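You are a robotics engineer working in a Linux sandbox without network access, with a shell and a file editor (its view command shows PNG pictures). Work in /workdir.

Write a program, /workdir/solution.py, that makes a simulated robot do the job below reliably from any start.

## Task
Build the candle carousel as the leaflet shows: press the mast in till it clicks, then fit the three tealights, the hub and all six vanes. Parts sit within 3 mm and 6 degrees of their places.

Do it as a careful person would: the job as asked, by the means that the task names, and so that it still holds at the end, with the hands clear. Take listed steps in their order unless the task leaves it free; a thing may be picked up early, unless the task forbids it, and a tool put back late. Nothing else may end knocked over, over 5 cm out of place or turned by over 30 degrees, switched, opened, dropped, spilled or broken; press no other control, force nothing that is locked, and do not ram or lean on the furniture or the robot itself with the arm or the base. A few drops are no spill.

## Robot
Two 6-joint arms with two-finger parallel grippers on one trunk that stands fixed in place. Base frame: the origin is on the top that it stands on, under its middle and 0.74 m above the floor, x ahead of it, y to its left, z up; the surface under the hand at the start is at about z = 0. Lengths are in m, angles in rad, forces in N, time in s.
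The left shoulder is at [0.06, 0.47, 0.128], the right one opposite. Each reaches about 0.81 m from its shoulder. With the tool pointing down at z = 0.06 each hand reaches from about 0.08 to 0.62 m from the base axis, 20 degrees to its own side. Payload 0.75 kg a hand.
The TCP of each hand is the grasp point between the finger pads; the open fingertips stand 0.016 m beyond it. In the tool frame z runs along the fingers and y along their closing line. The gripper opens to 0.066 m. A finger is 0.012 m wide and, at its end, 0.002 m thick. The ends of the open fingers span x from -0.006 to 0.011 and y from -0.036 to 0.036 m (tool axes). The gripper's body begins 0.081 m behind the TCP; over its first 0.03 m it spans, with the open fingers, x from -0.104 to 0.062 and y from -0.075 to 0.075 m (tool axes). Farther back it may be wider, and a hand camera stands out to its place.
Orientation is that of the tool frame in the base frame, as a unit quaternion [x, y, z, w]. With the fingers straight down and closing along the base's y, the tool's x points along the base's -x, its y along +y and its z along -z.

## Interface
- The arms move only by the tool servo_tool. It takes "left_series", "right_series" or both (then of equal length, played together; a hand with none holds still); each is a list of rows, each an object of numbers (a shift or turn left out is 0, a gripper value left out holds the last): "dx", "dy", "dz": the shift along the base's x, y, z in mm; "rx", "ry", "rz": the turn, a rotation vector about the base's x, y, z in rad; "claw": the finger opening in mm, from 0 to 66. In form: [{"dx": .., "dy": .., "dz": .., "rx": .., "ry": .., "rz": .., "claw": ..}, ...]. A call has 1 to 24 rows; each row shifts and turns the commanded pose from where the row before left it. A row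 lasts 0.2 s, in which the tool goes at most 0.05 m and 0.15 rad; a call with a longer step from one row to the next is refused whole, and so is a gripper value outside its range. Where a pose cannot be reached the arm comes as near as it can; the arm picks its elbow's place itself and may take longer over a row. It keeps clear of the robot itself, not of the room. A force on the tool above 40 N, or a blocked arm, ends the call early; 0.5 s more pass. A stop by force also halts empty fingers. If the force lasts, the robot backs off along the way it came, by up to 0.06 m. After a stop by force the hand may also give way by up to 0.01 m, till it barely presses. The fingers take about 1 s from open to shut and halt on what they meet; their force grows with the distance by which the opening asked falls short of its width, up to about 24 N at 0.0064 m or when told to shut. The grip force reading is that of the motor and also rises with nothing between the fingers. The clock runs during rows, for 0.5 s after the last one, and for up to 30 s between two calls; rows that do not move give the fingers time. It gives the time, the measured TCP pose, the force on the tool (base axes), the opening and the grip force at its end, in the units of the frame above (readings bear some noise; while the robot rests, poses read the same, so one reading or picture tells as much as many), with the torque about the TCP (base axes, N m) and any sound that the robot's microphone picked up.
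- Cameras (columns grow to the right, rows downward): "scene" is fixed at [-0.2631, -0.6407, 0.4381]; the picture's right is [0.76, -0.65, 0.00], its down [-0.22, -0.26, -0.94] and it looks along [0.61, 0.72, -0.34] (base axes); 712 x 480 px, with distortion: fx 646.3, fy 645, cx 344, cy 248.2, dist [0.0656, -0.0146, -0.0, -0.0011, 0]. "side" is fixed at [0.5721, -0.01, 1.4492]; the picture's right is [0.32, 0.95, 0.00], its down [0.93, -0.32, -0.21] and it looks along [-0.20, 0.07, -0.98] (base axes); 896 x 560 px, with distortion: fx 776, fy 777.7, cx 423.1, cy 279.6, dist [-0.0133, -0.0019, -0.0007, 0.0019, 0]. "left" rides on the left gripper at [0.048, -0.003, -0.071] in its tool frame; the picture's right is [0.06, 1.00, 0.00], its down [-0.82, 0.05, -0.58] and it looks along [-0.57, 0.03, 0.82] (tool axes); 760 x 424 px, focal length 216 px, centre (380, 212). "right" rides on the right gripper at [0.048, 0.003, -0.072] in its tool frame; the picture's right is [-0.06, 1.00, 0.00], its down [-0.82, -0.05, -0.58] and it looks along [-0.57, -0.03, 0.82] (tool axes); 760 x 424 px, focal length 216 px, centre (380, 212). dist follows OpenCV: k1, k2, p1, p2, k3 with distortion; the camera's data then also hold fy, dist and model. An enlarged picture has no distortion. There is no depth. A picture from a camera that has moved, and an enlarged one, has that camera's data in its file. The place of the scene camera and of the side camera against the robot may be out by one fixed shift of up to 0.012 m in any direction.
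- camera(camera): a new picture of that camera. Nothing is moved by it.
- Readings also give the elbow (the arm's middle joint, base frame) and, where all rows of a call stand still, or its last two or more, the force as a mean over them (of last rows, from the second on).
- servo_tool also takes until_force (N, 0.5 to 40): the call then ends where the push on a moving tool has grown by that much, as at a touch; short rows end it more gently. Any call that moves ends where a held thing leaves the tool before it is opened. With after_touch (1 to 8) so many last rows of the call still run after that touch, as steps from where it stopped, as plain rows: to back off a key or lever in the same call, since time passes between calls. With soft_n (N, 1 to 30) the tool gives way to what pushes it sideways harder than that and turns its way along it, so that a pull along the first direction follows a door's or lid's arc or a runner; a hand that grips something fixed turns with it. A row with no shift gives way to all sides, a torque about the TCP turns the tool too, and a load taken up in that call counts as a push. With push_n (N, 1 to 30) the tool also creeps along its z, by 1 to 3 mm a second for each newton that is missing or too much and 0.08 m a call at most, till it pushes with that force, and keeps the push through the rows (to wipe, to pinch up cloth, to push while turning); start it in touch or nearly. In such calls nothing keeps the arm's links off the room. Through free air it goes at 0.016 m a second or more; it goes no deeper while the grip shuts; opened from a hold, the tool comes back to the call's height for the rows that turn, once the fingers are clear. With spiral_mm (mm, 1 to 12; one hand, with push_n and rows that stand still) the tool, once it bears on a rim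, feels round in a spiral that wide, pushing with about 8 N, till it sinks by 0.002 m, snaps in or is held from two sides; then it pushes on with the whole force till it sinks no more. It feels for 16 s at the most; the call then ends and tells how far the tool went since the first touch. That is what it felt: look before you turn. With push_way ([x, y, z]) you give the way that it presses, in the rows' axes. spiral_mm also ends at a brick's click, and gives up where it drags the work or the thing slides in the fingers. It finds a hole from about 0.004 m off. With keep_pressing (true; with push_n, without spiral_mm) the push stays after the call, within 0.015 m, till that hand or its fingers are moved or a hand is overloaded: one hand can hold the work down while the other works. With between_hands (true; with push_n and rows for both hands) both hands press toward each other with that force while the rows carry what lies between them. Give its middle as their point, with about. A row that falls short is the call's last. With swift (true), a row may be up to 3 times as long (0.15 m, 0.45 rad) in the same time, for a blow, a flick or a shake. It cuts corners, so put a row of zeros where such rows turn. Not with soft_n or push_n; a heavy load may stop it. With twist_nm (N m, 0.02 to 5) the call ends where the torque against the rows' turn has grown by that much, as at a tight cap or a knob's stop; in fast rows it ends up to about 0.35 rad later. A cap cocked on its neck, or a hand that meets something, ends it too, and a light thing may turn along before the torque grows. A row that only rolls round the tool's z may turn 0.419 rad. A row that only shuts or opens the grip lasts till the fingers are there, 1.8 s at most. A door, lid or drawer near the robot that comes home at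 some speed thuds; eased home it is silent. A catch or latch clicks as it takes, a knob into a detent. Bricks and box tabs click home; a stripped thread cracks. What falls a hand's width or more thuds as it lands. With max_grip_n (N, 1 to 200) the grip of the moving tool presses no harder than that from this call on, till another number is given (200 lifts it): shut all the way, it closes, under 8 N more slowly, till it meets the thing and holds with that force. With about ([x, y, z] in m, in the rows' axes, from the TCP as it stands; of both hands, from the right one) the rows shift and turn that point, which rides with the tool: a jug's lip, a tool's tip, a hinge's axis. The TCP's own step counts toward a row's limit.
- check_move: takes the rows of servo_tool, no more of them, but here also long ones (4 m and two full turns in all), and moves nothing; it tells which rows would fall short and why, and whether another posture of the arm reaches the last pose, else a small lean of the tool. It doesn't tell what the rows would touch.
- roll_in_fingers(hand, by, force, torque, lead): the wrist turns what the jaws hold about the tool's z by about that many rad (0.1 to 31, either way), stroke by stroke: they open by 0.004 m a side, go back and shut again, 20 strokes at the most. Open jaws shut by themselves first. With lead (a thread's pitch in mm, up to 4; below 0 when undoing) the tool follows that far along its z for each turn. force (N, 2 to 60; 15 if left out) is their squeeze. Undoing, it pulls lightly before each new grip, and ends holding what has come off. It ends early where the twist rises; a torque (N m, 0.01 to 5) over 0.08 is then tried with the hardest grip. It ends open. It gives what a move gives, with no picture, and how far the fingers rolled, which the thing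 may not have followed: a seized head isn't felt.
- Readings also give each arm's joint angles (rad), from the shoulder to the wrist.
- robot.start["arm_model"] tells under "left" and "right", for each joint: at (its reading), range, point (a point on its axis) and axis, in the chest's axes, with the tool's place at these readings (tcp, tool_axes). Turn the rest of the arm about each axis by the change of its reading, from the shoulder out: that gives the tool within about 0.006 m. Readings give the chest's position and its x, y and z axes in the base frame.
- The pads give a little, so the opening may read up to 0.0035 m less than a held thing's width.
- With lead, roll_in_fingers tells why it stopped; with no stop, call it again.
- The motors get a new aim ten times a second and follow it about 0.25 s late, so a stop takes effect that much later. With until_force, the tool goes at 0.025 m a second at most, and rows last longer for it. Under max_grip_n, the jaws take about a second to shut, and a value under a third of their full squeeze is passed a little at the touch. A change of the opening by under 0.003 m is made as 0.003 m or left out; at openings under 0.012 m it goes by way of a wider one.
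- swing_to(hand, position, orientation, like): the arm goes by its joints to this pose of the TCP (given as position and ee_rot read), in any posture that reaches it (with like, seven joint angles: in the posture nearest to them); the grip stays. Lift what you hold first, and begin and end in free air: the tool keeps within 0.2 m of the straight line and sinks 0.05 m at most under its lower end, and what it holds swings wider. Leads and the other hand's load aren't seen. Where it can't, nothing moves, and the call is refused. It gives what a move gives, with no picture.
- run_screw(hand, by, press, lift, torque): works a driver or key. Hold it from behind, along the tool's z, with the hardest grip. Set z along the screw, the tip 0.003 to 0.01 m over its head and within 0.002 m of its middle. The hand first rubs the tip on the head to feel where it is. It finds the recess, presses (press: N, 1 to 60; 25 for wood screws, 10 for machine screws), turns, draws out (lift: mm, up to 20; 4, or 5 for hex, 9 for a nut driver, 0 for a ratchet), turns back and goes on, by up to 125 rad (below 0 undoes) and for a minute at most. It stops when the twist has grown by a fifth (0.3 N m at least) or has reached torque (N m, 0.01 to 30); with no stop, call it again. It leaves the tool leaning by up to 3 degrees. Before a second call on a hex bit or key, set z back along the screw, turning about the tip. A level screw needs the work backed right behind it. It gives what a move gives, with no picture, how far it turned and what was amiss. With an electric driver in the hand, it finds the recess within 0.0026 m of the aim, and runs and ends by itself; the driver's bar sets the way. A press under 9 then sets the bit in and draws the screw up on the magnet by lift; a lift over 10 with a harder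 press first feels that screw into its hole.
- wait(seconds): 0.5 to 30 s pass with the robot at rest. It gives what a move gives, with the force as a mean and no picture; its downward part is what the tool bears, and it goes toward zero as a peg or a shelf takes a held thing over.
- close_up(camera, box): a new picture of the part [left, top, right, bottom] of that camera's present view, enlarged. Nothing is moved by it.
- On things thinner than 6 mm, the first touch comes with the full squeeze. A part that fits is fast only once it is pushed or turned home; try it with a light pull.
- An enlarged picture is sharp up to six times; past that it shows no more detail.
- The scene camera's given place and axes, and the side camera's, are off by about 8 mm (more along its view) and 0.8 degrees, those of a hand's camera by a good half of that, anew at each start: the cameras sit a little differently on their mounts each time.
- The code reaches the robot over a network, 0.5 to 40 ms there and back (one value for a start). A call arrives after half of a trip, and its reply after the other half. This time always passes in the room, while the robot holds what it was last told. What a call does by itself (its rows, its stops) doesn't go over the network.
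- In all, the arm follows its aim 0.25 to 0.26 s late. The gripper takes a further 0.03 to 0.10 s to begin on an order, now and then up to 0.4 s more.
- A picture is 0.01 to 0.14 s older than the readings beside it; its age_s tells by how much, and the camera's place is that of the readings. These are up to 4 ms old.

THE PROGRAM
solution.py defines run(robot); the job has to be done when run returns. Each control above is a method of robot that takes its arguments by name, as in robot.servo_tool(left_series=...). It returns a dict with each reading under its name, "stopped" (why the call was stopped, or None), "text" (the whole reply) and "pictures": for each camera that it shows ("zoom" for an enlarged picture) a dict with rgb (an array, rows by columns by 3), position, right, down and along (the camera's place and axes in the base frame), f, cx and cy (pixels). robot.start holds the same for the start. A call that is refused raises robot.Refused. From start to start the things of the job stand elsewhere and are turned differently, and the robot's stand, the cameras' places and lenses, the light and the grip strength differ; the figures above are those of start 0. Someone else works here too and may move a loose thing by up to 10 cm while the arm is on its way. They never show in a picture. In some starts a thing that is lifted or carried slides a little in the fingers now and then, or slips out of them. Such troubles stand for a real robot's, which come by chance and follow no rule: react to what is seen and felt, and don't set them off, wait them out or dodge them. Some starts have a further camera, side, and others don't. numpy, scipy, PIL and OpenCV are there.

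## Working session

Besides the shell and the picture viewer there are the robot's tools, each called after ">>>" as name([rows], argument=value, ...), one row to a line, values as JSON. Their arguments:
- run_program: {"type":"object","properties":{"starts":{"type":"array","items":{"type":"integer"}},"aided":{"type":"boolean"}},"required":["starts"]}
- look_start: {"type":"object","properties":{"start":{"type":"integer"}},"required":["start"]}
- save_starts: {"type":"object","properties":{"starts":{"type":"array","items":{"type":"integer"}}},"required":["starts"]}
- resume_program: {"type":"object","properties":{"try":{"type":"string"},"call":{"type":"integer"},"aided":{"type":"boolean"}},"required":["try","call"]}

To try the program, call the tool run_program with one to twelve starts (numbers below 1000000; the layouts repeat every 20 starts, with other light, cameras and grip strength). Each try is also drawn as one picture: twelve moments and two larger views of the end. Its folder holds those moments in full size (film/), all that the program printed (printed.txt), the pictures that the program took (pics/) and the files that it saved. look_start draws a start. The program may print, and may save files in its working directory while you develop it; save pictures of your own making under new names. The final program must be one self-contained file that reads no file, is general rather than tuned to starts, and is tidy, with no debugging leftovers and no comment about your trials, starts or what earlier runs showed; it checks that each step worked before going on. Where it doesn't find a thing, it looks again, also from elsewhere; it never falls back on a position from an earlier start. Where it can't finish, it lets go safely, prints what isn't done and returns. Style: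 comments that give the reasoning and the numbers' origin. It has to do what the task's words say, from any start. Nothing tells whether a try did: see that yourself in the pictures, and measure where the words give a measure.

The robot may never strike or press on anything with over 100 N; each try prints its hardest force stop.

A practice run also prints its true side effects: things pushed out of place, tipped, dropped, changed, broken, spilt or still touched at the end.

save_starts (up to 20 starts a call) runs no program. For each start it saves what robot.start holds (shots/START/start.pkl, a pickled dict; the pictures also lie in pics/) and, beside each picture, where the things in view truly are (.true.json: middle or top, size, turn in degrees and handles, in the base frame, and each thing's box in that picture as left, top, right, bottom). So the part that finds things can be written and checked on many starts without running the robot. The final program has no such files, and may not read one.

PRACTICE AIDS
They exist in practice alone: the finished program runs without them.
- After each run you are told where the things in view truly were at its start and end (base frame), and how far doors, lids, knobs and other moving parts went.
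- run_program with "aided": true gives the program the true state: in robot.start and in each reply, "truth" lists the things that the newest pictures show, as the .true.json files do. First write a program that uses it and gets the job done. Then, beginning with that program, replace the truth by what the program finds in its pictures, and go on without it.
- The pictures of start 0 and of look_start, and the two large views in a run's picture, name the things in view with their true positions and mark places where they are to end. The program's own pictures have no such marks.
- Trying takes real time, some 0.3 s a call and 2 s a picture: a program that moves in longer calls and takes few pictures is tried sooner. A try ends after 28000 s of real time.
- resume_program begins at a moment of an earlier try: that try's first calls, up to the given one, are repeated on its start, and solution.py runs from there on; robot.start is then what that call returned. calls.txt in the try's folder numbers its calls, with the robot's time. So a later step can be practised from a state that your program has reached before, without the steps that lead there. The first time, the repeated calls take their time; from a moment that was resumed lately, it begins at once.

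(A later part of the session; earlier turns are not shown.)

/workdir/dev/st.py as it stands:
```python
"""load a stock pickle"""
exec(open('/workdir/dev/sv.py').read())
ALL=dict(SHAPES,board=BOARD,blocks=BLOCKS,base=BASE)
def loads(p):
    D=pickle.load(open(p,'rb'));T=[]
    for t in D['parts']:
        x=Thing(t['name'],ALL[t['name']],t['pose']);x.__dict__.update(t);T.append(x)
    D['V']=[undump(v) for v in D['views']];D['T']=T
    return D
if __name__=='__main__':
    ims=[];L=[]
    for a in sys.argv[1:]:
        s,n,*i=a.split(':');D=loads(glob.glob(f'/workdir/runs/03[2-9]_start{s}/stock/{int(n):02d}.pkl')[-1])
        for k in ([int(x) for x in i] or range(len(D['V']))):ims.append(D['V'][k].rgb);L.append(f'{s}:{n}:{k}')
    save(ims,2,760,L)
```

View /workdir/v/a.png

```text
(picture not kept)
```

```bash
cd /workdir; cat src/c_vision.py
```

```text
# --------------------------------------------------------------------------
# Pictures: colours, and fitting shapes to the edges that a picture shows
# --------------------------------------------------------------------------

def ramp(value, low, high):
    return np.clip((value - low) / (high - low), 0, 1)


def chroma(rgb):
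    """log(R/G) and log(B/G), which hardly change with brightness; +8 tames the grain in shadows."""
    logs = np.log(rgb + np.float32(8))
    return logs[..., 0] - logs[..., 1], logs[..., 2] - logs[..., 1]


def likeness(colour, rgb, cast):
    """How much pixels look like a material, from 0 to 1.

    In chroma() the board lies at (-0.33, 0), petals near (0.42, 0.15), wood
    near (0.27, -0.38), brass near (0.23, -0.9) and wax near (1.2, 0.27).
    """
    a, b = chroma(rgb)
    a, b = a - cast[0], b - cast[1]
    bright = np.maximum(np.maximum(rgb[..., 0], rgb[..., 1]), rgb[..., 2])
    if colour == TEAL:
        return ramp(-a, 0.10, 0.20) * ramp(-np.abs(b), -0.3, -0.2) * ramp(bright, 20, 35)
    if colour == PINK:
        return ramp(a, 0.05, 0.16) * ramp(b - 0.12 * a, 0.0, 0.045) * ramp(-a, -0.9, -0.7) * ramp(bright, 25, 45)
    if colour == WOOD:
        return ramp(-b, 0.13, 0.24) * ramp(a, -0.03, 0.08) * ramp(bright, 25, 45)
    if colour == BRASS:
        return 0.15 + 0.85 * ramp(-b, 0.2, 0.55)      # its edges mirror what is around
    if colour == CLEAR:
        return ramp(a, -0.22, -0.08) * np.maximum(ramp(a, 0.1, 0.3), ramp(-bright, -170, -130))
    if colour == WICK:
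        return ramp(-a, -0.6, -0.35)
    if colour == RED:
        return ramp(a, 0.55, 0.85) * ramp(b, -0.2, -0.05)
    grey = ramp(-np.hypot(a, b), -0.24, -0.14)
    if colour == BLACK:
        return ramp(-np.hypot(a, b), -0.35, -0.22) * ramp(-bright, -105, -75) * ramp(a, -0.2, -0.1)
    return grey * ramp(bright, 50, 90) if colour == WHITE else grey


def colour_cast(rgb):
    """The camera's colour cast, from how the board departs from its usual colour."""
    pixels = rgb[::3, ::3].reshape(-1, 3).astype(np.float32)
    a, b = chroma(pixels)
    teal = (a < -0.17) & (np.abs(b) < 0.25) & (pixels[:, 1] > 60)
    return (np.median(a[teal]) + 0.33, np.median(b[teal])) if teal.sum() > 300 else None


class Thing:
    def __init__(self, name, shape, pose):
        self.name, self.shape, self.pose = name, shape, pose
        self.information = prior(2 * MM, 2 * DEG)
        self.seat = None        # once it is in its place
        self.doubtful = False   # in its place, but not seen to be quite home
        self.shunned = set()    # grasps that have failed on it where it lies
        self.hemmed_in = False  # no grasp has the usual room
        self.seen_closely = False

    @property
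    def middle(self):
        return apply(self.pose, self.shape.centre)


def unhidden(eye, points, things, colour=None):
    """Which world points no thing (of this colour) hides from the eye."""
    seen = np.ones(len(points), bool)
    # Stop a little short, or what a thing rests on would hide the edges that touch it.
    points = points + 1.5 * MM * unit(eye - points)
    rays = points - eye
    square = stack_dot(rays, rays)
    for thing in things:
        centre = apply(thing.pose, thing.shape.centre) - eye
        t = np.clip(rays @ centre / square, 0, 1)
        near = seen & (t * t * square - 2 * t * (rays @ centre) + centre @ centre < thing.shape.radius ** 2)
        if near.any():
            back = inverse(thing.pose)
            seen[near] = ~thing.shape.hides(apply(back, eye), apply(back, points[near]), colour)
    return seen


class View:
    """A picture, with the pose of its camera (x right, y down, z along the view)."""

    def __init__(self, picture, pose, cast):
        self.rgb = np.ascontiguousarray(picture["rgb"], np.uint8)
        self.f, self.middle = float(picture["f"]), np.array([picture["cx"], picture["cy"]], float) - 0.5
        self.size = np.array(self.rgb.shape[1::-1])
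        self.pose, self.cast = pose, cast
        self.blockers = []      # the robot's own parts, where they stood when this was taken
        self.masks = {}
        self._smooth = None

    @property
    def smooth(self):
        if self._smooth is None:
            self._smooth = cv2.GaussianBlur(self.rgb, (0, 0), 0.6)
        return self._smooth

    def project(self, points):
        local = (np.asarray(points) - self.pose[:3, 3]) @ self.pose[:3, :3]
        depth = local[..., 2]
        return self.f * local[..., :2] / np.maximum(depth, 1e-4)[..., None] + self.middle, depth

    def inside(self, pixels, depth, margin=2):
        return (depth > 0.01) & np.all((pixels > margin) & (pixels < self.size - 1 - margin), axis=-1)

    def rays(self, pixels):
        flat = (np.asarray(pixels, float) - self.middle) / self.f
        return unit(np.concatenate([flat, np.ones(flat.shape[:-1] + (1,))], -1) @ self.pose[:3, :3].T)

    def on_plane(self, pixels, z):
        rays = self.rays(pixels)
        return self.pose[:3, 3] + rays * ((z - self.pose[2, 3]) / np.minimum(rays[..., 2], -1e-3))[..., None]

    def mask(self, colour):
        if colour not in self.masks:
            like = likeness(colour, self.smooth.astype(np.float32), self.cast)
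            self.masks[colour] = (like * 255).astype(np.uint8)
        return self.masks[colour]

    def sample(self, pixels):
        grid = np.asarray(pixels, np.float32)
        return cv2.remap(self.smooth, grid[..., 0], grid[..., 1], cv2.INTER_LINEAR,
                         borderMode=cv2.BORDER_REPLICATE).astype(np.float32)

    def unhidden(self, points, things):
        return unhidden(self.pose[:3, 3], points, list(things) + self.blockers)

    def forget(self):
        """Free the memory that can be worked out again."""
        self.masks, self._smooth = {}, None


def visible_edges(view, thing, others, limit=450):
    """Edge points of a thing that should show: world points, pixels, outward picture normals, ..."""
    shape, R = thing.shape, thing.pose[:3, :3]
    to_eye = unit(apply(inverse(thing.pose), view.pose[:3, 3]) - shape.points)
    face1, face2 = stack_dot(to_eye, shape.normal1), stack_dot(to_eye, shape.normal2)
    outline = face1 * face2 < 0
    # A fold counts only where both faces show some width.
    index = np.flatnonzero(outline | (shape.fold & (np.minimum(face1, face2) > 0.2)))
    points = apply(thing.pose, shape.points[index])
    pixels, depth = view.project(points)
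    keep = view.inside(pixels, depth)
    keep[keep] = view.unhidden(apply(thing.pose, shape.probes[index[keep]]), [thing] + list(others))
    keep = np.flatnonzero(keep)
    if len(keep) > limit:
        keep = keep[np.linspace(0, len(keep) - 1, limit).astype(int)]
    index, points, pixels, depth = index[keep], points[keep], pixels[keep], depth[keep]
    along = view.project(points + 0.1 * MM * shape.along[index] @ R.T)[0] - pixels
    normals = unit(np.c_[along[:, 1], -along[:, 0]])
    out = view.project(points + 0.1 * MM * (shape.normal1[index] + shape.normal2[index]) @ R.T)[0] - pixels
    normals *= np.where(stack_dot(normals, out) < 0, -1, 1)[:, None]
    # In front of its own colour an outline is as faint as a fold; a stronger edge near it would be the wrong one.
    outline = outline[index]
    for colour in (WOOD, PINK):
        k = np.flatnonzero(outline & (shape.colour[index] == colour) & ~shape.in_hole[index])
        behind = view.pose[:3, 3] + view.rays(pixels[k] + 2 * normals[k]) * (1.3 * depth[k, None] + 0.05)
        outline[k] = unhidden(view.pose[:3, 3], behind, [thing] + list(others), colour)
    return points, pixels, normals, depth, index, outline


def match_edges(view, thing, others, reach):
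    """Look across every visible model edge, up to `reach` (m), for the real one."""
    points, pixels, normals, depth, index, outline = visible_edges(view, thing, others)
    if len(points) < 3:
        return None
    shape = thing.shape
    span = np.clip(reach * view.f / depth, 2.0, 60.0)
    steps = np.arange(-int(span.max()) - 4, int(span.max()) + 5)
    across = pixels[:, None] + steps[None, :, None] * normals[:, None]
    sideways = np.c_[-normals[:, 1], normals[:, 0]][:, None]
    rgb = (view.sample(across - sideways) + view.sample(across) + view.sample(across + sideways)) / 3
    step = np.linalg.norm(rgb[:, 2:] - rgb[:, :-2], axis=2) / 2
    like = np.empty(rgb.shape[:2], np.float32)
    colours = shape.colour[index]
    for colour in np.unique(colours):
        like[colours == colour] = likeness(colour, rgb[colours == colour], view.cast)
    # Columns from here on stand for steps[3:-3].
    before, here, after = step[:, 1:-3], step[:, 2:-2], step[:, 3:-1]
    inner, outer = (like[:, :-6] + like[:, 1:-5]) / 2, (like[:, 5:-1] + like[:, 6:]) / 2
    brightness = rgb.sum(2)
    darker = brightness[:, 5:-1] < brightness[:, 1:-5]
    plausible = np.where(outline[:, None], (0.04 + inner) * (1.25 - outer), 0.3 * inner * outer)
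    # A hole shows its shaded wall, or else what lies under it.
    plausible = np.where(shape.in_hole[index, None], inner * np.maximum(darker, 1 - outer), plausible)
    # The fingers' own outline is no edge of anything behind them.
    if BLACK not in colours:
        black = likeness(BLACK, rgb, view.cast) * ramp(-brightness, -170, -120)
        plausible *= np.where(shape.in_hole[index, None], 1, 1 - 0.9 * black[:, 6:])
    strength = here / (here + 5) * plausible * (here >= before) * (here > after) * (here > 1.5)
    offsets = steps[3:-3]
    nearness = np.exp(-(offsets / span[:, None]) ** 2) * (np.abs(offsets) <= span[:, None])
    rows, best = np.arange(len(points)), np.argmax(strength * nearness, axis=1)
    b, h, a = before[rows, best], here[rows, best], after[rows, best]
    offset = offsets[best] + np.clip((a - b) / (2 * np.maximum(2 * h - a - b, 1e-3)), -0.5, 0.5)
    weight = np.clip(strength[rows, best] * 1.5, 0, 1) * (nearness[rows, best] > 0)
    return dict(view=view, thing=thing, local=shape.points[index], normals=normals, weight=weight, span=span,
                goal=stack_dot(normals, pixels) + offset, outline=outline, in_hole=shape.in_hole[index],
                colours=colours, depth=depth)


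def edge_rows(match, pivot):
    """Misfit (px) of matched edges, and its change with a small motion of the thing about a pivot."""
    view, normals = match["view"], match["normals"]
    points = apply(match["thing"].pose, match["local"])
    pixels, depth = view.project(points)
    flat = (pixels - view.middle) / view.f
    slope = np.c_[normals, -stack_dot(normals, flat)] @ view.pose[:3, :3].T * (view.f / depth)[:, None]
    return match["goal"] - stack_dot(normals, pixels), np.c_[slope, np.cross(points - pivot, slope)]


class Fit:
    """The outcome of a fit: the share of the outline found, how many of its points should show, the certainty."""

    def __init__(self, share=0.0, count=0, information=None, matches=()):
        self.share, self.count, self.matches = share, count, matches
        self.agreement = np.mean(np.concatenate([m["good"] * m["weight"] for m in matches])) if matches else 0.0
        self.information = np.zeros((6, 6)) if information is None else information

    def doubt(self):
        """Standard deviation of the place (m) and the turn (rad), in their worst directions."""
        spread = np.linalg.inv(self.information + np.diag([1e2] * 3 + [1.0] * 3))
        return tuple(math.sqrt(np.linalg.eigvalsh(spread[s, s])[-1]) for s in (slice(0, 3), slice(3, 6)))


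def prior(place, angle):
    """Information matrix of a belief with these standard deviations (one number, or one per axis)."""
    return np.diag(1 / np.r_[np.broadcast_to(place, 3), np.broadcast_to(angle, 3)] ** 2)


def fit_edges(pairs, movers, scene, reaches, belief, expected=None):
    """Move `movers` (things, or views) as one body till the (view, thing) pairs agree.

    `reaches` are the search widths (mm) of the rounds. `belief` is the
    information that the first mover has the `expected` pose (or its present one).
    """
    lead = movers[0]
    expected = lead.pose.copy() if expected is None else expected
    sign = -1 if isinstance(lead, View) else 1
    matches, information = [], np.zeros((6, 6))
    for reach in reaches:
        matches = [match_edges(view, thing, [t for t in scene if t is not thing], reach * MM) for view, thing in pairs]
        matches = [m for m in matches if m]
        if not matches:
            return Fit()
        for narrowing in (1.0, 0.7, 0.5):
            information, pull = np.zeros((6, 6)), np.zeros(6)
            for m in matches:
                misfit, jacobian = edge_rows(m, lead.pose[:3, 3])
                width = np.maximum(m["span"] * narrowing, 1.3)
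                # An edge is found to about a third of a pixel, and neighbouring
                # points err alike, so that about six of them count as one.
                variance = 6 * (0.35 ** 2 + (m["thing"].shape.fuzz * m["view"].f / m["depth"]) ** 2)
                weight = m["weight"] * np.clip(1 - (misfit / width) ** 2, 0, 1) ** 2 / variance
                information += jacobian.T @ (jacobian * weight[:, None])
                pull += sign * jacobian.T @ (weight * misfit)
            step = np.linalg.solve(information + belief, pull + belief @ difference(lead.pose, expected))
            pivot = lead.pose[:3, 3]
            motion = frame(rot(step[3:]), pivot + step[:3]) @ shift(*-pivot)
            for mover in movers:
                mover.pose = motion @ mover.pose
    found = count = 0
    for m in matches:
        tolerance = np.maximum(1.0, 0.45 * MM * m["view"].f / m["depth"])
        m["good"] = (np.abs(edge_rows(m, lead.pose[:3, 3])[0]) < tolerance) & (m["weight"] > 0.1)
        found, count = found + m["good"][m["outline"]].sum(), count + m["outline"].sum()
    return Fit(found / max(count, 1), count, information, matches)
```

```bash
cd /workdir; python3 dev/t78.py tealight -v 126:2 126:3 126:4 2>&1 | cut -c1-260; python3 dev/st.py 126:3; sed -n '/^def hole_edges/,/^def wall_edges/p;/^class Solid/,$p' src/a_geom.py; ls runs/03[13]_start*/ | head -30
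```

```text
126:3 2 views 1s ['-- true', [(array([ 22., 274.,  23.]), 90)], 'hints', [[20.0, 271.0, 31.0], [47.0, 266.0, 22.0]]]
     tealight [0.42 0.42 0.38 0.39] share 0.40 [ 17.26 260.81  29.63]
126:4 3 views 1s ['-- true', [(array([ 22., 274.,  23.]), 90)], 'hints', [[17.0, 274.0, 28.0], [42.0, 261.0, 25.0]]]
class Solid:
    """The convex hull of some points (in mm), with its face planes and edges; see-through without a colour."""

    def __init__(self, points, colour=None, outline=True):
        points = np.asarray(points, float) * MM
        hull = ConvexHull(points)
        self.colour = colour
        self.corners = points[hull.vertices]
        _, first = np.unique(np.round(hull.equations * [1, 1, 1, 100], 4) + 0.0, axis=0, return_index=True)
        self.normals, self.offsets = hull.equations[first, :3], hull.equations[first, 3]
        self.centre = (self.corners.min(0) + self.corners.max(0)) / 2
        self.radius = np.linalg.norm(self.corners - self.centre, axis=1).max()
        self.triangles = points[hull.simplices]
        self.triangle_normals = hull.equations[:, :3]
        self.edges = []
        for face, others in enumerate(hull.neighbors if outline else ()):
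            for k, other in enumerate(others):
                n1, n2 = hull.equations[face, :3], hull.equations[other, :3]
                if other > face and n1 @ n2 < 0.9995:
                    a, b = points[np.delete(hull.simplices[face], k)]
                    # Only folds sharper than 60 degrees show reliably as a step in shade.
                    self.edges.append((a, b, n1, n2, n1 @ n2 < 0.5, colour, None))


def ring(radius, sides=32):
    angles = np.arange(sides) * 2 * math.pi / sides
    return radius * np.c_[np.cos(angles), np.sin(angles)]


def rectangle(x0, x1, y0, y1):
    return np.array([[x0, y0], [x1, y0], [x1, y1], [x0, y1]], float)


def rounded(x0, x1, y0, y1, radius):
    arc = ring(radius, 12)[:4]
    centres = rectangle(x0 + radius, x1 - radius, y0 + radius, y1 - radius)
    return np.vstack([turned(arc, (k + 2) * math.pi / 2) + centre for k, centre in enumerate(centres)])


def at_height(outline, z):
    return np.c_[outline, np.full(len(outline), float(z))]


def prism(outline, z0, z1):
    return np.vstack([at_height(outline, z0), at_height(outline, z1)])


def chamfered(outline, z0, z1, chamfer):
    """A prism from z0 to z1 whose edges at z1 are broken."""
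    return np.vstack([prism(outline, z0, z1 - math.copysign(chamfer, z1 - z0)), at_height(grown(outline, -chamfer), z1)])


def box(x0, x1, y0, y1, z0, z1):
    return prism(rectangle(x0, x1, y0, y1), z0, z1)


def lathe(profile, sides=32):
    return np.vstack([at_height(ring(r, sides), z) for r, z in profile])


def turned(outline, angle):
    c, s = math.cos(angle), math.sin(angle)
    return np.asarray(outline) @ np.array([[c, s], [-s, c]])


def grown(outline, by):
    """A counter-clockwise outline with every side moved outward."""
    along = unit(np.roll(outline, -1, 0) - outline)
    out = np.c_[along[:, 1], -along[:, 0]]
    before = np.roll(out, 1, 0)
    return outline + by * (out + before) / np.maximum(1 + stack_dot(out, before), 0.3)[:, None]


def hole_edges(outline, top, chamfer, colour):
def hole_edges(outline, top, chamfer, colour):
    """The edges of a chamfered hole in a level face (mm).
    """The edges of a chamfered hole in a level face (mm).


    The chamfer is lit like the face, so what shows is its lower edge, or its
    The chamfer is lit like the face, so what shows is its lower edge, or its
    upper edge where the chamfer itself is turned away from the camera.
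    upper edge where the chamfer itself is turned away from the camera.
    """
    """
    lower = at_height(outline, top - chamfer) * MM
    lower = at_height(outline, top - chamfer) * MM
    upper = at_height(grown(outline, chamfer), top) * MM
    upper = at_height(grown(outline, chamfer), top) * MM
    edges = []
    edges = []
    for i in range(len(outline)):
    for i in range(len(outline)):
        j = (i + 1) % len(outline)
        j = (i + 1) % len(outline)
        inward = np.cross(Z, unit(lower[j] - lower[i]))
        inward = np.cross(Z, unit(lower[j] - lower[i]))
        slope = unit(inward + Z)
        slope = unit(inward + Z)
        edges.append((lower[i], lower[j], slope, inward, True, colour, top * MM))
        edges.append((lower[i], lower[j], slope, inward, True, colour, top * MM))
        edges.append((upper[i], upper[j], Z, slope, False, colour, top * MM))
        edges.append((upper[i], upper[j], Z, slope, False, colour, top * MM))
    return edges
    return edges




def rim_edges(outline, z, colour):
def rim_edges(outline, z, colour):
    """The rim of a level face, for things whose sides don't show reliably (mm)."""
    """The rim of a level face, for things whose sides don't show reliably (mm)."""
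    rim = at_height(outline, z) * MM
    rim = at_height(outline, z) * MM
    return [(a, b, Z, unit(0.01 * np.cross(unit(b - a), Z) - Z), False, colour, None)
    return [(a, b, Z, unit(0.01 * np.cross(unit(b - a), Z) - Z), False, colour, None)
            for a, b in zip(np.roll(rim, 1, 0), rim)]
            for a, b in zip(np.roll(rim, 1, 0), rim)]




def wall_edges(outline, z, side, colour):
def wall_edges(outline, z, side, colour):
    """Edges that show only where the wall below (side 1) or above (-1) them is turned away from the camera (mm)."""
    rim = at_height(outline, z) * MM
    return [(a, b, side * Z, np.cross(unit(b - a), Z), False, colour, None) for a, b in zip(np.roll(rim, 1, 0), rim)]


class Shape:
    """A rigid thing, with points strewn along its edges and over its skin."""

    def __init__(self, solids, spacing, edges=()):
        self.solids = solids
        self.entry = np.zeros(3)    # the point that enters the thing's seat first
        self.least_share = 0.55     # of its outline, a true fit finds this much at the least
        self.fuzz = 0.15 * MM       # how well the modelled edges agree with the real ones
        self.opaque = [s for s in solids if s.colour]
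        self.corners = np.vstack([s.corners for s in solids])
        self.centre = (self.corners.min(0) + self.corners.max(0)) / 2
        self.radius = np.linalg.norm(self.corners - self.centre, axis=1).max()
        self.datum = self.centre    # the point by which its place is judged
        rows = []
        for a, b, n1, n2, fold, colour, face_z in [e for s in self.opaque for e in s.edges] + list(edges):
            count = max(1, round(np.linalg.norm(b - a) / (spacing * MM)))
            along, out = unit(b - a), unit(n1 + n2)
            for t in (np.arange(count) + 0.5) / count:
                p = a + t * (b - a)
                probe = p + 0.3 * MM * out if face_z is None else np.r_[p[:2], face_z + 0.2 * MM]
                rows.append(np.r_[p, along, n1, n2, probe, fold, colour, face_z is not None])
        rows = np.array(rows).reshape(-1, 18)
        rows = rows[self.distance(rows[:, 12:15], self.opaque) > 0]
        self.points, self.along, self.normal1, self.normal2, self.probes = (rows[:, i:i + 3] for i in range(0, 15, 3))
        self.fold, self.colour, self.in_hole = rows[:, 15] > 0, rows[:, 16].astype(int), rows[:, 17] > 0

    def distance(self, points, solids=None):
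        """Signed distance of points from the shape; near corners it errs on the short side."""
        return np.min([(points @ s.normals.T + s.offsets).max(-1) for s in solids or self.solids], axis=0)

    @functools.cache
    def skin(self, spacing, visible=False):
        """Points about `spacing` mm apart all over the surface, with their normals and colours."""
        rng = np.random.default_rng(0)
        rows = []
        solids = self.opaque if visible else self.solids
        for s in solids:
            a, b, c = s.triangles.transpose(1, 0, 2)
            area = np.linalg.norm(np.cross(b - a, c - a), axis=1) / 2
            pick = rng.choice(len(area), int(8 * area.sum() / (spacing * MM) ** 2) + 8, p=area / area.sum())
            points = np.einsum("nk,nkj->nj", rng.dirichlet((1, 1, 1), len(pick)), s.triangles[pick])
            rows.append(np.c_[points, s.triangle_normals[pick], np.full(len(pick), s.colour or 0)])
        rows = np.vstack(rows)
        rows = rows[self.distance(rows[:, :3] + 0.1 * MM * rows[:, 3:6], solids) > 0]
        cells = np.c_[np.floor(rows[:, :3] / (spacing * MM)), np.round(rows[:, 3:6] * 0.8)]
        rows = rows[np.unique(cells, axis=0, return_index=True)[1]]
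        return rows[:, :3], rows[:, 3:6], rows[:, 6].astype(int)

    @functools.cache
    def outposts(self):
        """Some thirty points that span the shape."""
        points = np.vstack([self.corners, self.skin(4)[0]])
        chosen = [np.argmax(np.linalg.norm(points - self.centre, axis=1))]
        nearest = np.inf
        for _ in range(29):
            nearest = np.minimum(nearest, np.linalg.norm(points - points[chosen[-1]], axis=1))
            chosen.append(np.argmax(nearest))
        return points[chosen]

    def hides(self, eye, points, colour=None):
        """Which points (in this shape's frame, like the eye) are hidden by it, or by its solids of one colour."""
        hidden = np.zeros(len(points), bool)
        rays = points - eye
        square = np.maximum(stack_dot(rays, rays), 1e-12)
        for s in (s for s in self.opaque if colour in (None, s.colour)):
            to_centre = s.centre - eye
            t = np.clip(rays @ to_centre / square, 0, 1)
            miss = t * t * square - 2 * t * (rays @ to_centre) + to_centre @ to_centre
            near = np.flatnonzero((miss < s.radius ** 2) & ~hidden)
            if len(near):
                slope = rays[near] @ s.normals.T
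                slope[np.abs(slope) < 1e-12] = 1e-12
                t = -(s.normals @ eye + s.offsets) / slope
                enter = np.where(slope < 0, t, 0).max(1)
                leave = np.where(slope > 0, t, 1).min(1)
                hidden[near] = np.maximum(enter, 0) < np.minimum(leave, 1)
        return hidden
runs/031_start69/:
calls.txt
film
film.png
log.txt
pics
printed.txt
solution.py
state_hub1.pkl
state_mast0.pkl
state_mast1.pkl
state_survey.pkl
state_tealight1.pkl
state_tealight2.pkl
state_tealight3.pkl
state_vane1.pkl
state_vane2.pkl
state_vane3.pkl
state_vane4.pkl
state_vane5.pkl
state_vane6.pkl
views

runs/031_start70/:
calls.txt
film
film.png
log.txt
pics
printed.txt
```

View /workdir/v/a.png

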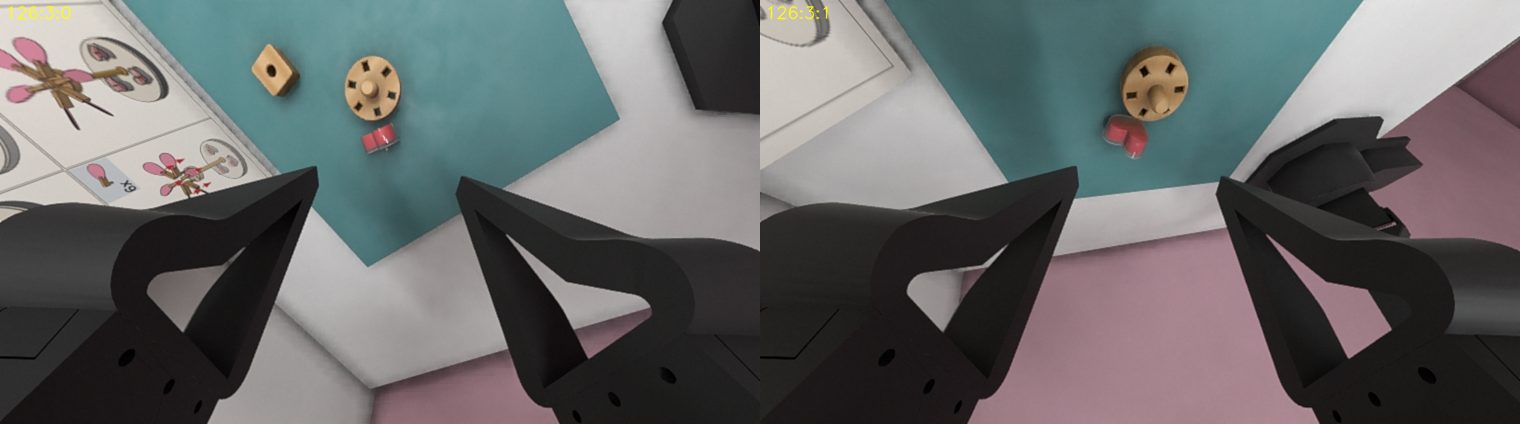

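```bash
cd /workdir; python3 dev/t78.py hub > /tmp/hub_before.txt 2>&1 &
cd /workdir; python3 dev/t78.py tealight > /tmp/tea_before.txt 2>&1; wait; cut -c1-200 /tmp/hub_before.txt | grep -v "^126\|^133" | head -70; echo; cut -c1-200 /tmp/tea_before.txt | grep -v "^126" | head -50; head -20 dev/dv2.py; cat dev/off.py
```

```text
100:8 2 views 3s ['at [44. 98. 36.] tilt 98 ERR 1.3 true tilt 100']
100:9 2 views 3s ['at [-114.  111.   25.] tilt 141 ERR 0.5 true tilt 140']
101:4 2 views 2s ['-- true', [(array([-17., 302.,  26.]), 0)], 'hints', [[-201.0, 68.0, 145.0], [-174.0, 61.0, 160.0]]]
101:5 3 views 3s ['-- true', [(array([-17., 302.,  26.]), 0)], 'hints', [[-201.0, 68.0, 145.0], [-174.0, 61.0, 160.0]]]
101:6 4 views 2s ['-- true', [(array([-17., 302.,  26.]), 0)], 'hints', [[-74.0, 196.0, 74.0], [-211.0, -7.0, 188.0]]]
102:5 2 views 3s ['at [ 65. 117.  37.] tilt 29 ERR 1.3 true tilt 29']
103:5 2 views 2s ['at [ 48. 119.  26.] tilt 0 ERR 13.2 true tilt 22']
104:5 2 views 2s ['-- true', [(array([122., -17.,  26.]), 0)], 'hints', [[-203.0, 45.0, 139.0], [-176.0, 35.0, 154.0]]]
104:6 3 views 3s ['-- true', [(array([122., -17.,  26.]), 0)], 'hints', [[104.0, 0.0, 29.0], [87.0, 23.0, 42.0]]]
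105:9 2 views 4s ['-- true', [(array([-10.,   0., 161.]), 0)], 'hints', [[-4.0, 17.0, 108.0], [21.0, 30.0, 101.0]]]
105:10 3 views 6s ['-- true', [(array([-10.,   0., 161.]), 0)], 'hints', [[-4.0, 17.0, 113.0], [21.0, 30.0, 104.0]]]
105:11 4 views 6s ['-- true', [(array([-10.,   0., 161.]), 0)], 'hints', [[-4.0, 20.0, 125.0], [-29.0, 7.0, 153.0]]]
106:7 2 views 2s ['at [-170.   50.   23.] tilt 17 ERR 1.4 true tilt 16']
107:19 2 views 3s ['-- true', [(array([ 64., 308.,  26.]), 0)], 'hints', [[23.0, 182.0, 109.0], [11.0, 157.0, 128.0]]]
107:20 3 views 3s ['-- true', [(array([ 64., 308.,  26.]), 0)], 'hints', [[21.0, 177.0, 113.0], [8.0, 152.0, 132.0]]]
107:21 4 views 3s ['-- true', [(array([ 64., 308.,  26.]), 0)], 'hints', [[21.0, 177.0, 113.0], [8.0, 152.0, 132.0]]]
109:4 2 views 4s ['-- true', [(array([115.,  17.,  25.]), 140)], 'hints', [[101.0, 1.0, 55.0], [74.0, -1.0, 79.0]]]
127:6 2 views 1s ['at [ 73. 276.  26.] tilt 0 ERR 0.9 true tilt 0']
127:7 2 views 3s ['at [ 69. 186.  36.] tilt 26 ERR 0.9 true tilt 26']
128:4 2 views 3s ['at [-14. 147.  26.] tilt 140 ERR 1.0 true tilt 140']
128:5 2 views 3s ['at [-34. 206.  26.] tilt 140 ERR 1.1 true tilt 140']
129:17 2 views 2s ['-- true', [(array([177., 466.,  28.]), 90)], 'hints', [[169.0, -136.0, 66.0], [144.0, -123.0, 67.0]]]
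129:18 3 views 2s ['-- true', [(array([177., 466.,  28.]), 90)], 'hints', [[169.0, -136.0, 66.0], [169.0, -16.0, 62.0]]]
129:19 4 views 2s ['-- true', [(array([177., 466.,  28.]), 90)], 'hints', [[169.0, -136.0, 66.0], [144.0, -123.0, 67.0]]]
129:20 2 views 2s ['-- true', [(array([177., 466.,  28.]), 90)], 'hints', [[201.0, -148.0, 61.0], [199.0, -1.0, 54.0]]]
129:21 3 views 2s ['-- true', [(array([177., 466.,  28.]), 90)], 'hints', [[204.0, -153.0, 61.0], [201.0, -1.0, 54.0]]]
129:22 4 views 2s ['-- true', [(array([177., 466.,  28.]), 90)], 'hints', [[204.0, -153.0, 61.0], [201.0, -1.0, 52.0]]]
129:23 2 views 2s ['-- true', [(array([177., 466.,  28.]), 90)], 'hints', [[199.0, -1.0, 52.0], [206.0, -138.0, 64.0]]]
129:24 3 views 2s ['-- true', [(array([177., 466.,  28.]), 90)], 'hints', [[206.0, -141.0, 62.0], [201.0, -1.0, 50.0]]]
129:25 4 views 2s ['-- true', [(array([177., 466.,  28.]), 90)], 'hints', [[204.0, -141.0, 61.0], [201.0, 2.0, 51.0]]]
129:27 2 views 3s ['at [-178.   13.   16.] tilt 140 ERR 0.4 true tilt 140']
129:28 2 views 4s ['at [-102.  -69.   24.] tilt 141 ERR 1.2 true tilt 140']
130:4 2 views 1s ['at [ 88. 308.  26.] tilt 0 ERR 1.2 true tilt 0']
130:5 2 views 3s ['at [100. 108.  34.] tilt 20 ERR 0.8 true tilt 20']
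131:16 2 views 3s ['at [57. 89. 40.] tilt 41 ERR 19.3 true tilt 140']
132:20 2 views 1s ['at [-114.   81.   25.] tilt 0 ERR 1.1 true tilt 0']
132:21 2 views 2s ['at [-45.  22.  26.] tilt 0 ERR 27.1 true tilt 120']
132:27 2 views 1s ['at [-41.  24.  26.] tilt 0 ERR 28.6 true tilt 120']
132:33 2 views 3s ['at [-50.  16.  52.] tilt 119 ERR 0.5 true tilt 120']
134:5 2 views 3s ['at [137. 127.  28.] tilt 125 ERR 2.9 true tilt 140']
134:6 2 views 3s ['at [ 74. 211.  26.] tilt 141 ERR 1.1 true tilt 140']
134:7 2 views 4s ['at [-56. 160.  28.] tilt 137 ERR 7.2 true tilt 180']
134:8 2 views 3s ['at [-71. 160.  39.] tilt 69 ERR 15.2 true tilt 180']
134:9 2 views 5s ['at [-60. 154.  26.] tilt 145 ERR 6.4 true tilt 180']
135:5 2 views 3s ['at [ 73. 118.  38.] tilt 32 ERR 0.2 true tilt 31']
135:6 2 views 4s ['at [138.  57.  24.] tilt 142 ERR 2.8 true tilt 140']

100:6 2 views 2s ['-- true', [(array([-83., 410.,  17.]), 25)], 'hints', [[170.0, 134.0, 95.0], [145.0, 121.0, 115.0]]]
100:7 3 views 1s ['at [-109.  124.   21.] tilt 0 ERR 0.5 true tilt 0']
101:3 2 views 1s ['at [-128.   65.   21.] tilt 0 ERR 0.5 true tilt 0']
102:3 2 views 1s ['at [-230.    3.   12.] tilt 0 ERR 0.5 true tilt 0']
102:4 2 views 1s ['at [-228.   57.   12.] tilt 1 ERR 0.4 true tilt 0']
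103:2 2 views 1s ['at [-148.   54.   21.] tilt 0 ERR 0.6 true tilt 0']
103:3 2 views 1s ['at [-266.   39.   12.] tilt 1 ERR 0.7 true tilt 0']
103:4 2 views 1s ['at [-130.   -1.   21.] tilt 1 ERR 0.7 true tilt 0']
104:3 2 views 2s ['-- true', [(array([-60.,   0.,  35.]), 0)], 'hints', [[-4.0, 39.0, 83.0], [21.0, 51.0, 49.0]]]
104:4 3 views 2s ['at [ 7. 46. 40.] tilt 14 ERR 1.1 true tilt 14']
105:7 2 views 1s ['at [-113.   47.   21.] tilt 0 ERR 1.1 true tilt 0']
105:8 2 views 1s ['at [-50. 310.  21.] tilt 1 ERR 0.4 true tilt 0']
106:3 2 views 1s ['-- true', [(array([-61., 323.,  21.]), 0)], 'hints', [[169.0, 137.0, 105.0], [142.0, 127.0, 126.0]]]
106:4 3 views 1s ['-- true', [(array([-61., 323.,  21.]), 0)], 'hints', [[-143.0, 122.0, 45.0], [-116.0, 132.0, 59.0]]]
106:5 4 views 2s ['-- true', [(array([-61., 323.,  21.]), 0)], 'hints', [[-143.0, 122.0, 45.0], [-116.0, 132.0, 59.0]]]
107:14 2 views 1s ['at [-262.   15.   12.] tilt 1 ERR 0.4 true tilt 0']
107:15 2 views 1s ['at [-68. 200.  33.] tilt 107 ERR 14.1 true tilt 0']
107:16 3 views 1s ['-- true', [(array([-59.,   0.,  35.]), 0)], 'hints', [[-71.0, 198.0, 38.0], [-64.0, 170.0, 85.0]]]
107:17 4 views 2s ['-- true', [(array([-59.,   0.,  35.]), 0)], 'hints', [[-71.0, 208.0, 28.0], [-66.0, 180.0, 67.0]]]
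109:3 2 views 1s ['at [ -4. 169.  21.] tilt 0 ERR 0.8 true tilt 0']
127:3 2 views 1s ['at [-215.  142.   11.] tilt 0 ERR 1.3 true tilt 0']
127:4 2 views 1s ['at [-229.  -58.   12.] tilt 0 ERR 0.4 true tilt 0']
127:5 2 views 2s ['at [-2. 47. 44.] tilt 19 ERR 3.7 true tilt 0']
128:3 2 views 1s ['at [  0. 122.  21.] tilt 0 ERR 0.7 true tilt 0']
129:3 2 views 3s ['at [ 24. 137.  16.] tilt 148 ERR 6.8 true tilt 156']
129:4 2 views 2s ['-- true', [(array([ 26., 132.,  20.]), 156)], 'hints', [[27.0, 135.0, 24.0], [14.0, 105.0, 62.0]]]
129:5 3 views 3s ['at [ 27. 132.  23.] tilt 129 ERR 3.4 true tilt 156']
129:6 2 views 2s ['-- true', [(array([ 26., 132.,  20.]), 156)], 'hints', [[29.0, 134.0, 26.0], [12.0, 111.0, 65.0]]]
129:7 3 views 3s ['-- true', [(array([ 26., 132.,  20.]), 156)], 'hints', [[29.0, 136.0, 25.0], [4.0, 149.0, 21.0]]]
129:8 4 views 4s ['-- true', [(array([ 26., 132.,  20.]), 156)], 'hints', [[27.0, 136.0, 25.0], [54.0, 134.0, 19.0]]]
129:10 2 views 3s ['-- true', [(array([ 26., 132.,  20.]), 156)], 'hints', [[31.0, 139.0, 31.0], [59.0, 147.0, 56.0]]]
129:11 3 views 3s ['-- true', [(array([ 26., 132.,  20.]), 156)], 'hints', [[29.0, 137.0, 26.0], [56.0, 142.0, 38.0]]]
129:12 4 views 4s ['-- true', [(array([ 26., 132.,  20.]), 156)], 'hints', [[26.0, 137.0, 23.0], [54.0, 139.0, 23.0]]]
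129:14 2 views 2s ['-- true', [(array([ 26., 132.,  20.]), 156)], 'hints', [[31.0, 139.0, 31.0], [59.0, 146.0, 56.0]]]
129:15 3 views 3s ['-- true', [(array([ 26., 132.,  20.]), 156)], 'hints', [[29.0, 136.0, 26.0], [56.0, 141.0, 39.0]]]
129:16 4 views 4s ['at [ 26. 132.  19.] tilt 155 ERR 1.4 true tilt 156']
130:3 2 views 1s ['at [-211.  -44.   12.] tilt 0 ERR 0.7 true tilt 0']
131:3 2 views 2s ['at [ 19. -41.  36.] tilt 162 ERR 4.2 true tilt 14']
131:4 2 views 1s ['at [-122. -107.   21.] tilt 0 ERR 0.2 true tilt 0']
131:5 2 views 2s ['-- true', [(array([ 14., -44.,  35.]), 0)], 'hints', [[10.0, -43.0, 46.0], [22.0, -18.0, 40.0]]]
131:6 3 views 2s ['-- true', [(array([ 14., -44.,  35.]), 0)], 'hints', [[12.0, -43.0, 43.0], [-15.0, -40.0, 53.0]]]
131:7 4 views 2s ['-- true', [(array([ 14., -44.,  35.]), 0)], 'hints', [[10.0, -45.0, 43.0], [30.0, -25.0, 37.0]]]
131:9 2 views 2s ['-- true', [(array([ 14., -44.,  35.]), 0)], 'hints', [[10.0, -45.0, 46.0], [22.0, -20.0, 40.0]]]
131:10 3 views 2s ['-- true', [(array([ 14., -44.,  35.]), 0)], 'hints', [[10.0, -45.0, 44.0], [22.0, -20.0, 37.0]]]
131:11 4 views 3s ['-- true', [(array([ 14., -44.,  35.]), 0)], 'hints', [[13.0, -45.0, 45.0], [25.0, -20.0, 39.0]]]
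131:13 2 views 2s ['-- true', [(array([ 14., -44.,  35.]), 0)], 'hints', [[10.0, -42.0, 46.0], [30.0, -22.0, 36.0]]]
131:14 3 views 2s ['-- true', [(array([ 14., -44.,  35.]), 0)], 'hints', [[13.0, -45.0, 44.0], [25.0, -20.0, 37.0]]]
131:15 4 views 2s ['at [ 15. -44.  34.] tilt 5 ERR 1.4 true tilt 0']
132:3 2 views 1s ['at [-60.  43.  21.] tilt 0 ERR 20.0 true tilt 0']
132:4 2 views 1s ['at [-37. 271.  21.] tilt 0 ERR 0.5 true tilt 0']
"""load all src modules (or up to a letter) into the caller's namespace"""
import sys,glob,pickle,time,json
sys.path.insert(0,'/workdir/dev')
from dv import *
for f in sorted(glob.glob('/workdir/src/*.py')):exec(compile(open(f).read(),f,'exec'),globals())
G=globals()
def save(ims,cols=2,w=760,labels=None,name='a'): sheet(ims,f'/workdir/v/{name}.png',cols,w,labels)
def log(*a): print(*a)
def keep(*a,**k): pass
"""offline cell from a survey"""
exec(open('/workdir/dev/sv.py').read())
class FakeRobot: pass
def offline(path,cls=None):
    k=int(path.split('start')[1].split('/')[0]);r=FakeRobot();r.start=pickle.load(open(f'/workdir/shots/{k%20}/start.pkl','rb'))
    c=(cls or Hands)(r);D=pickle.load(open(path,'rb'))
    for a in c.arms:
        a.calibration.nominal_base,a.calibration.nominal_mount,e=D['cal'][a.side];a.calibration.adopt(e)
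        a.read_angles=c.posture(a,*PARKED)-a.calibration.offsets
    c.scene.parts+=[Thing(n,SHAPES[n],p) for n,p in pickle.load(open(path+'.found','rb'))]
    return c
def desc(r):return '%s w%.0f lean%.0f c%.2f'%(r.arm.side[0],r.grasp.width*1e3,math.degrees(math.acos(-r.tool[2,2])),r.cost)
```

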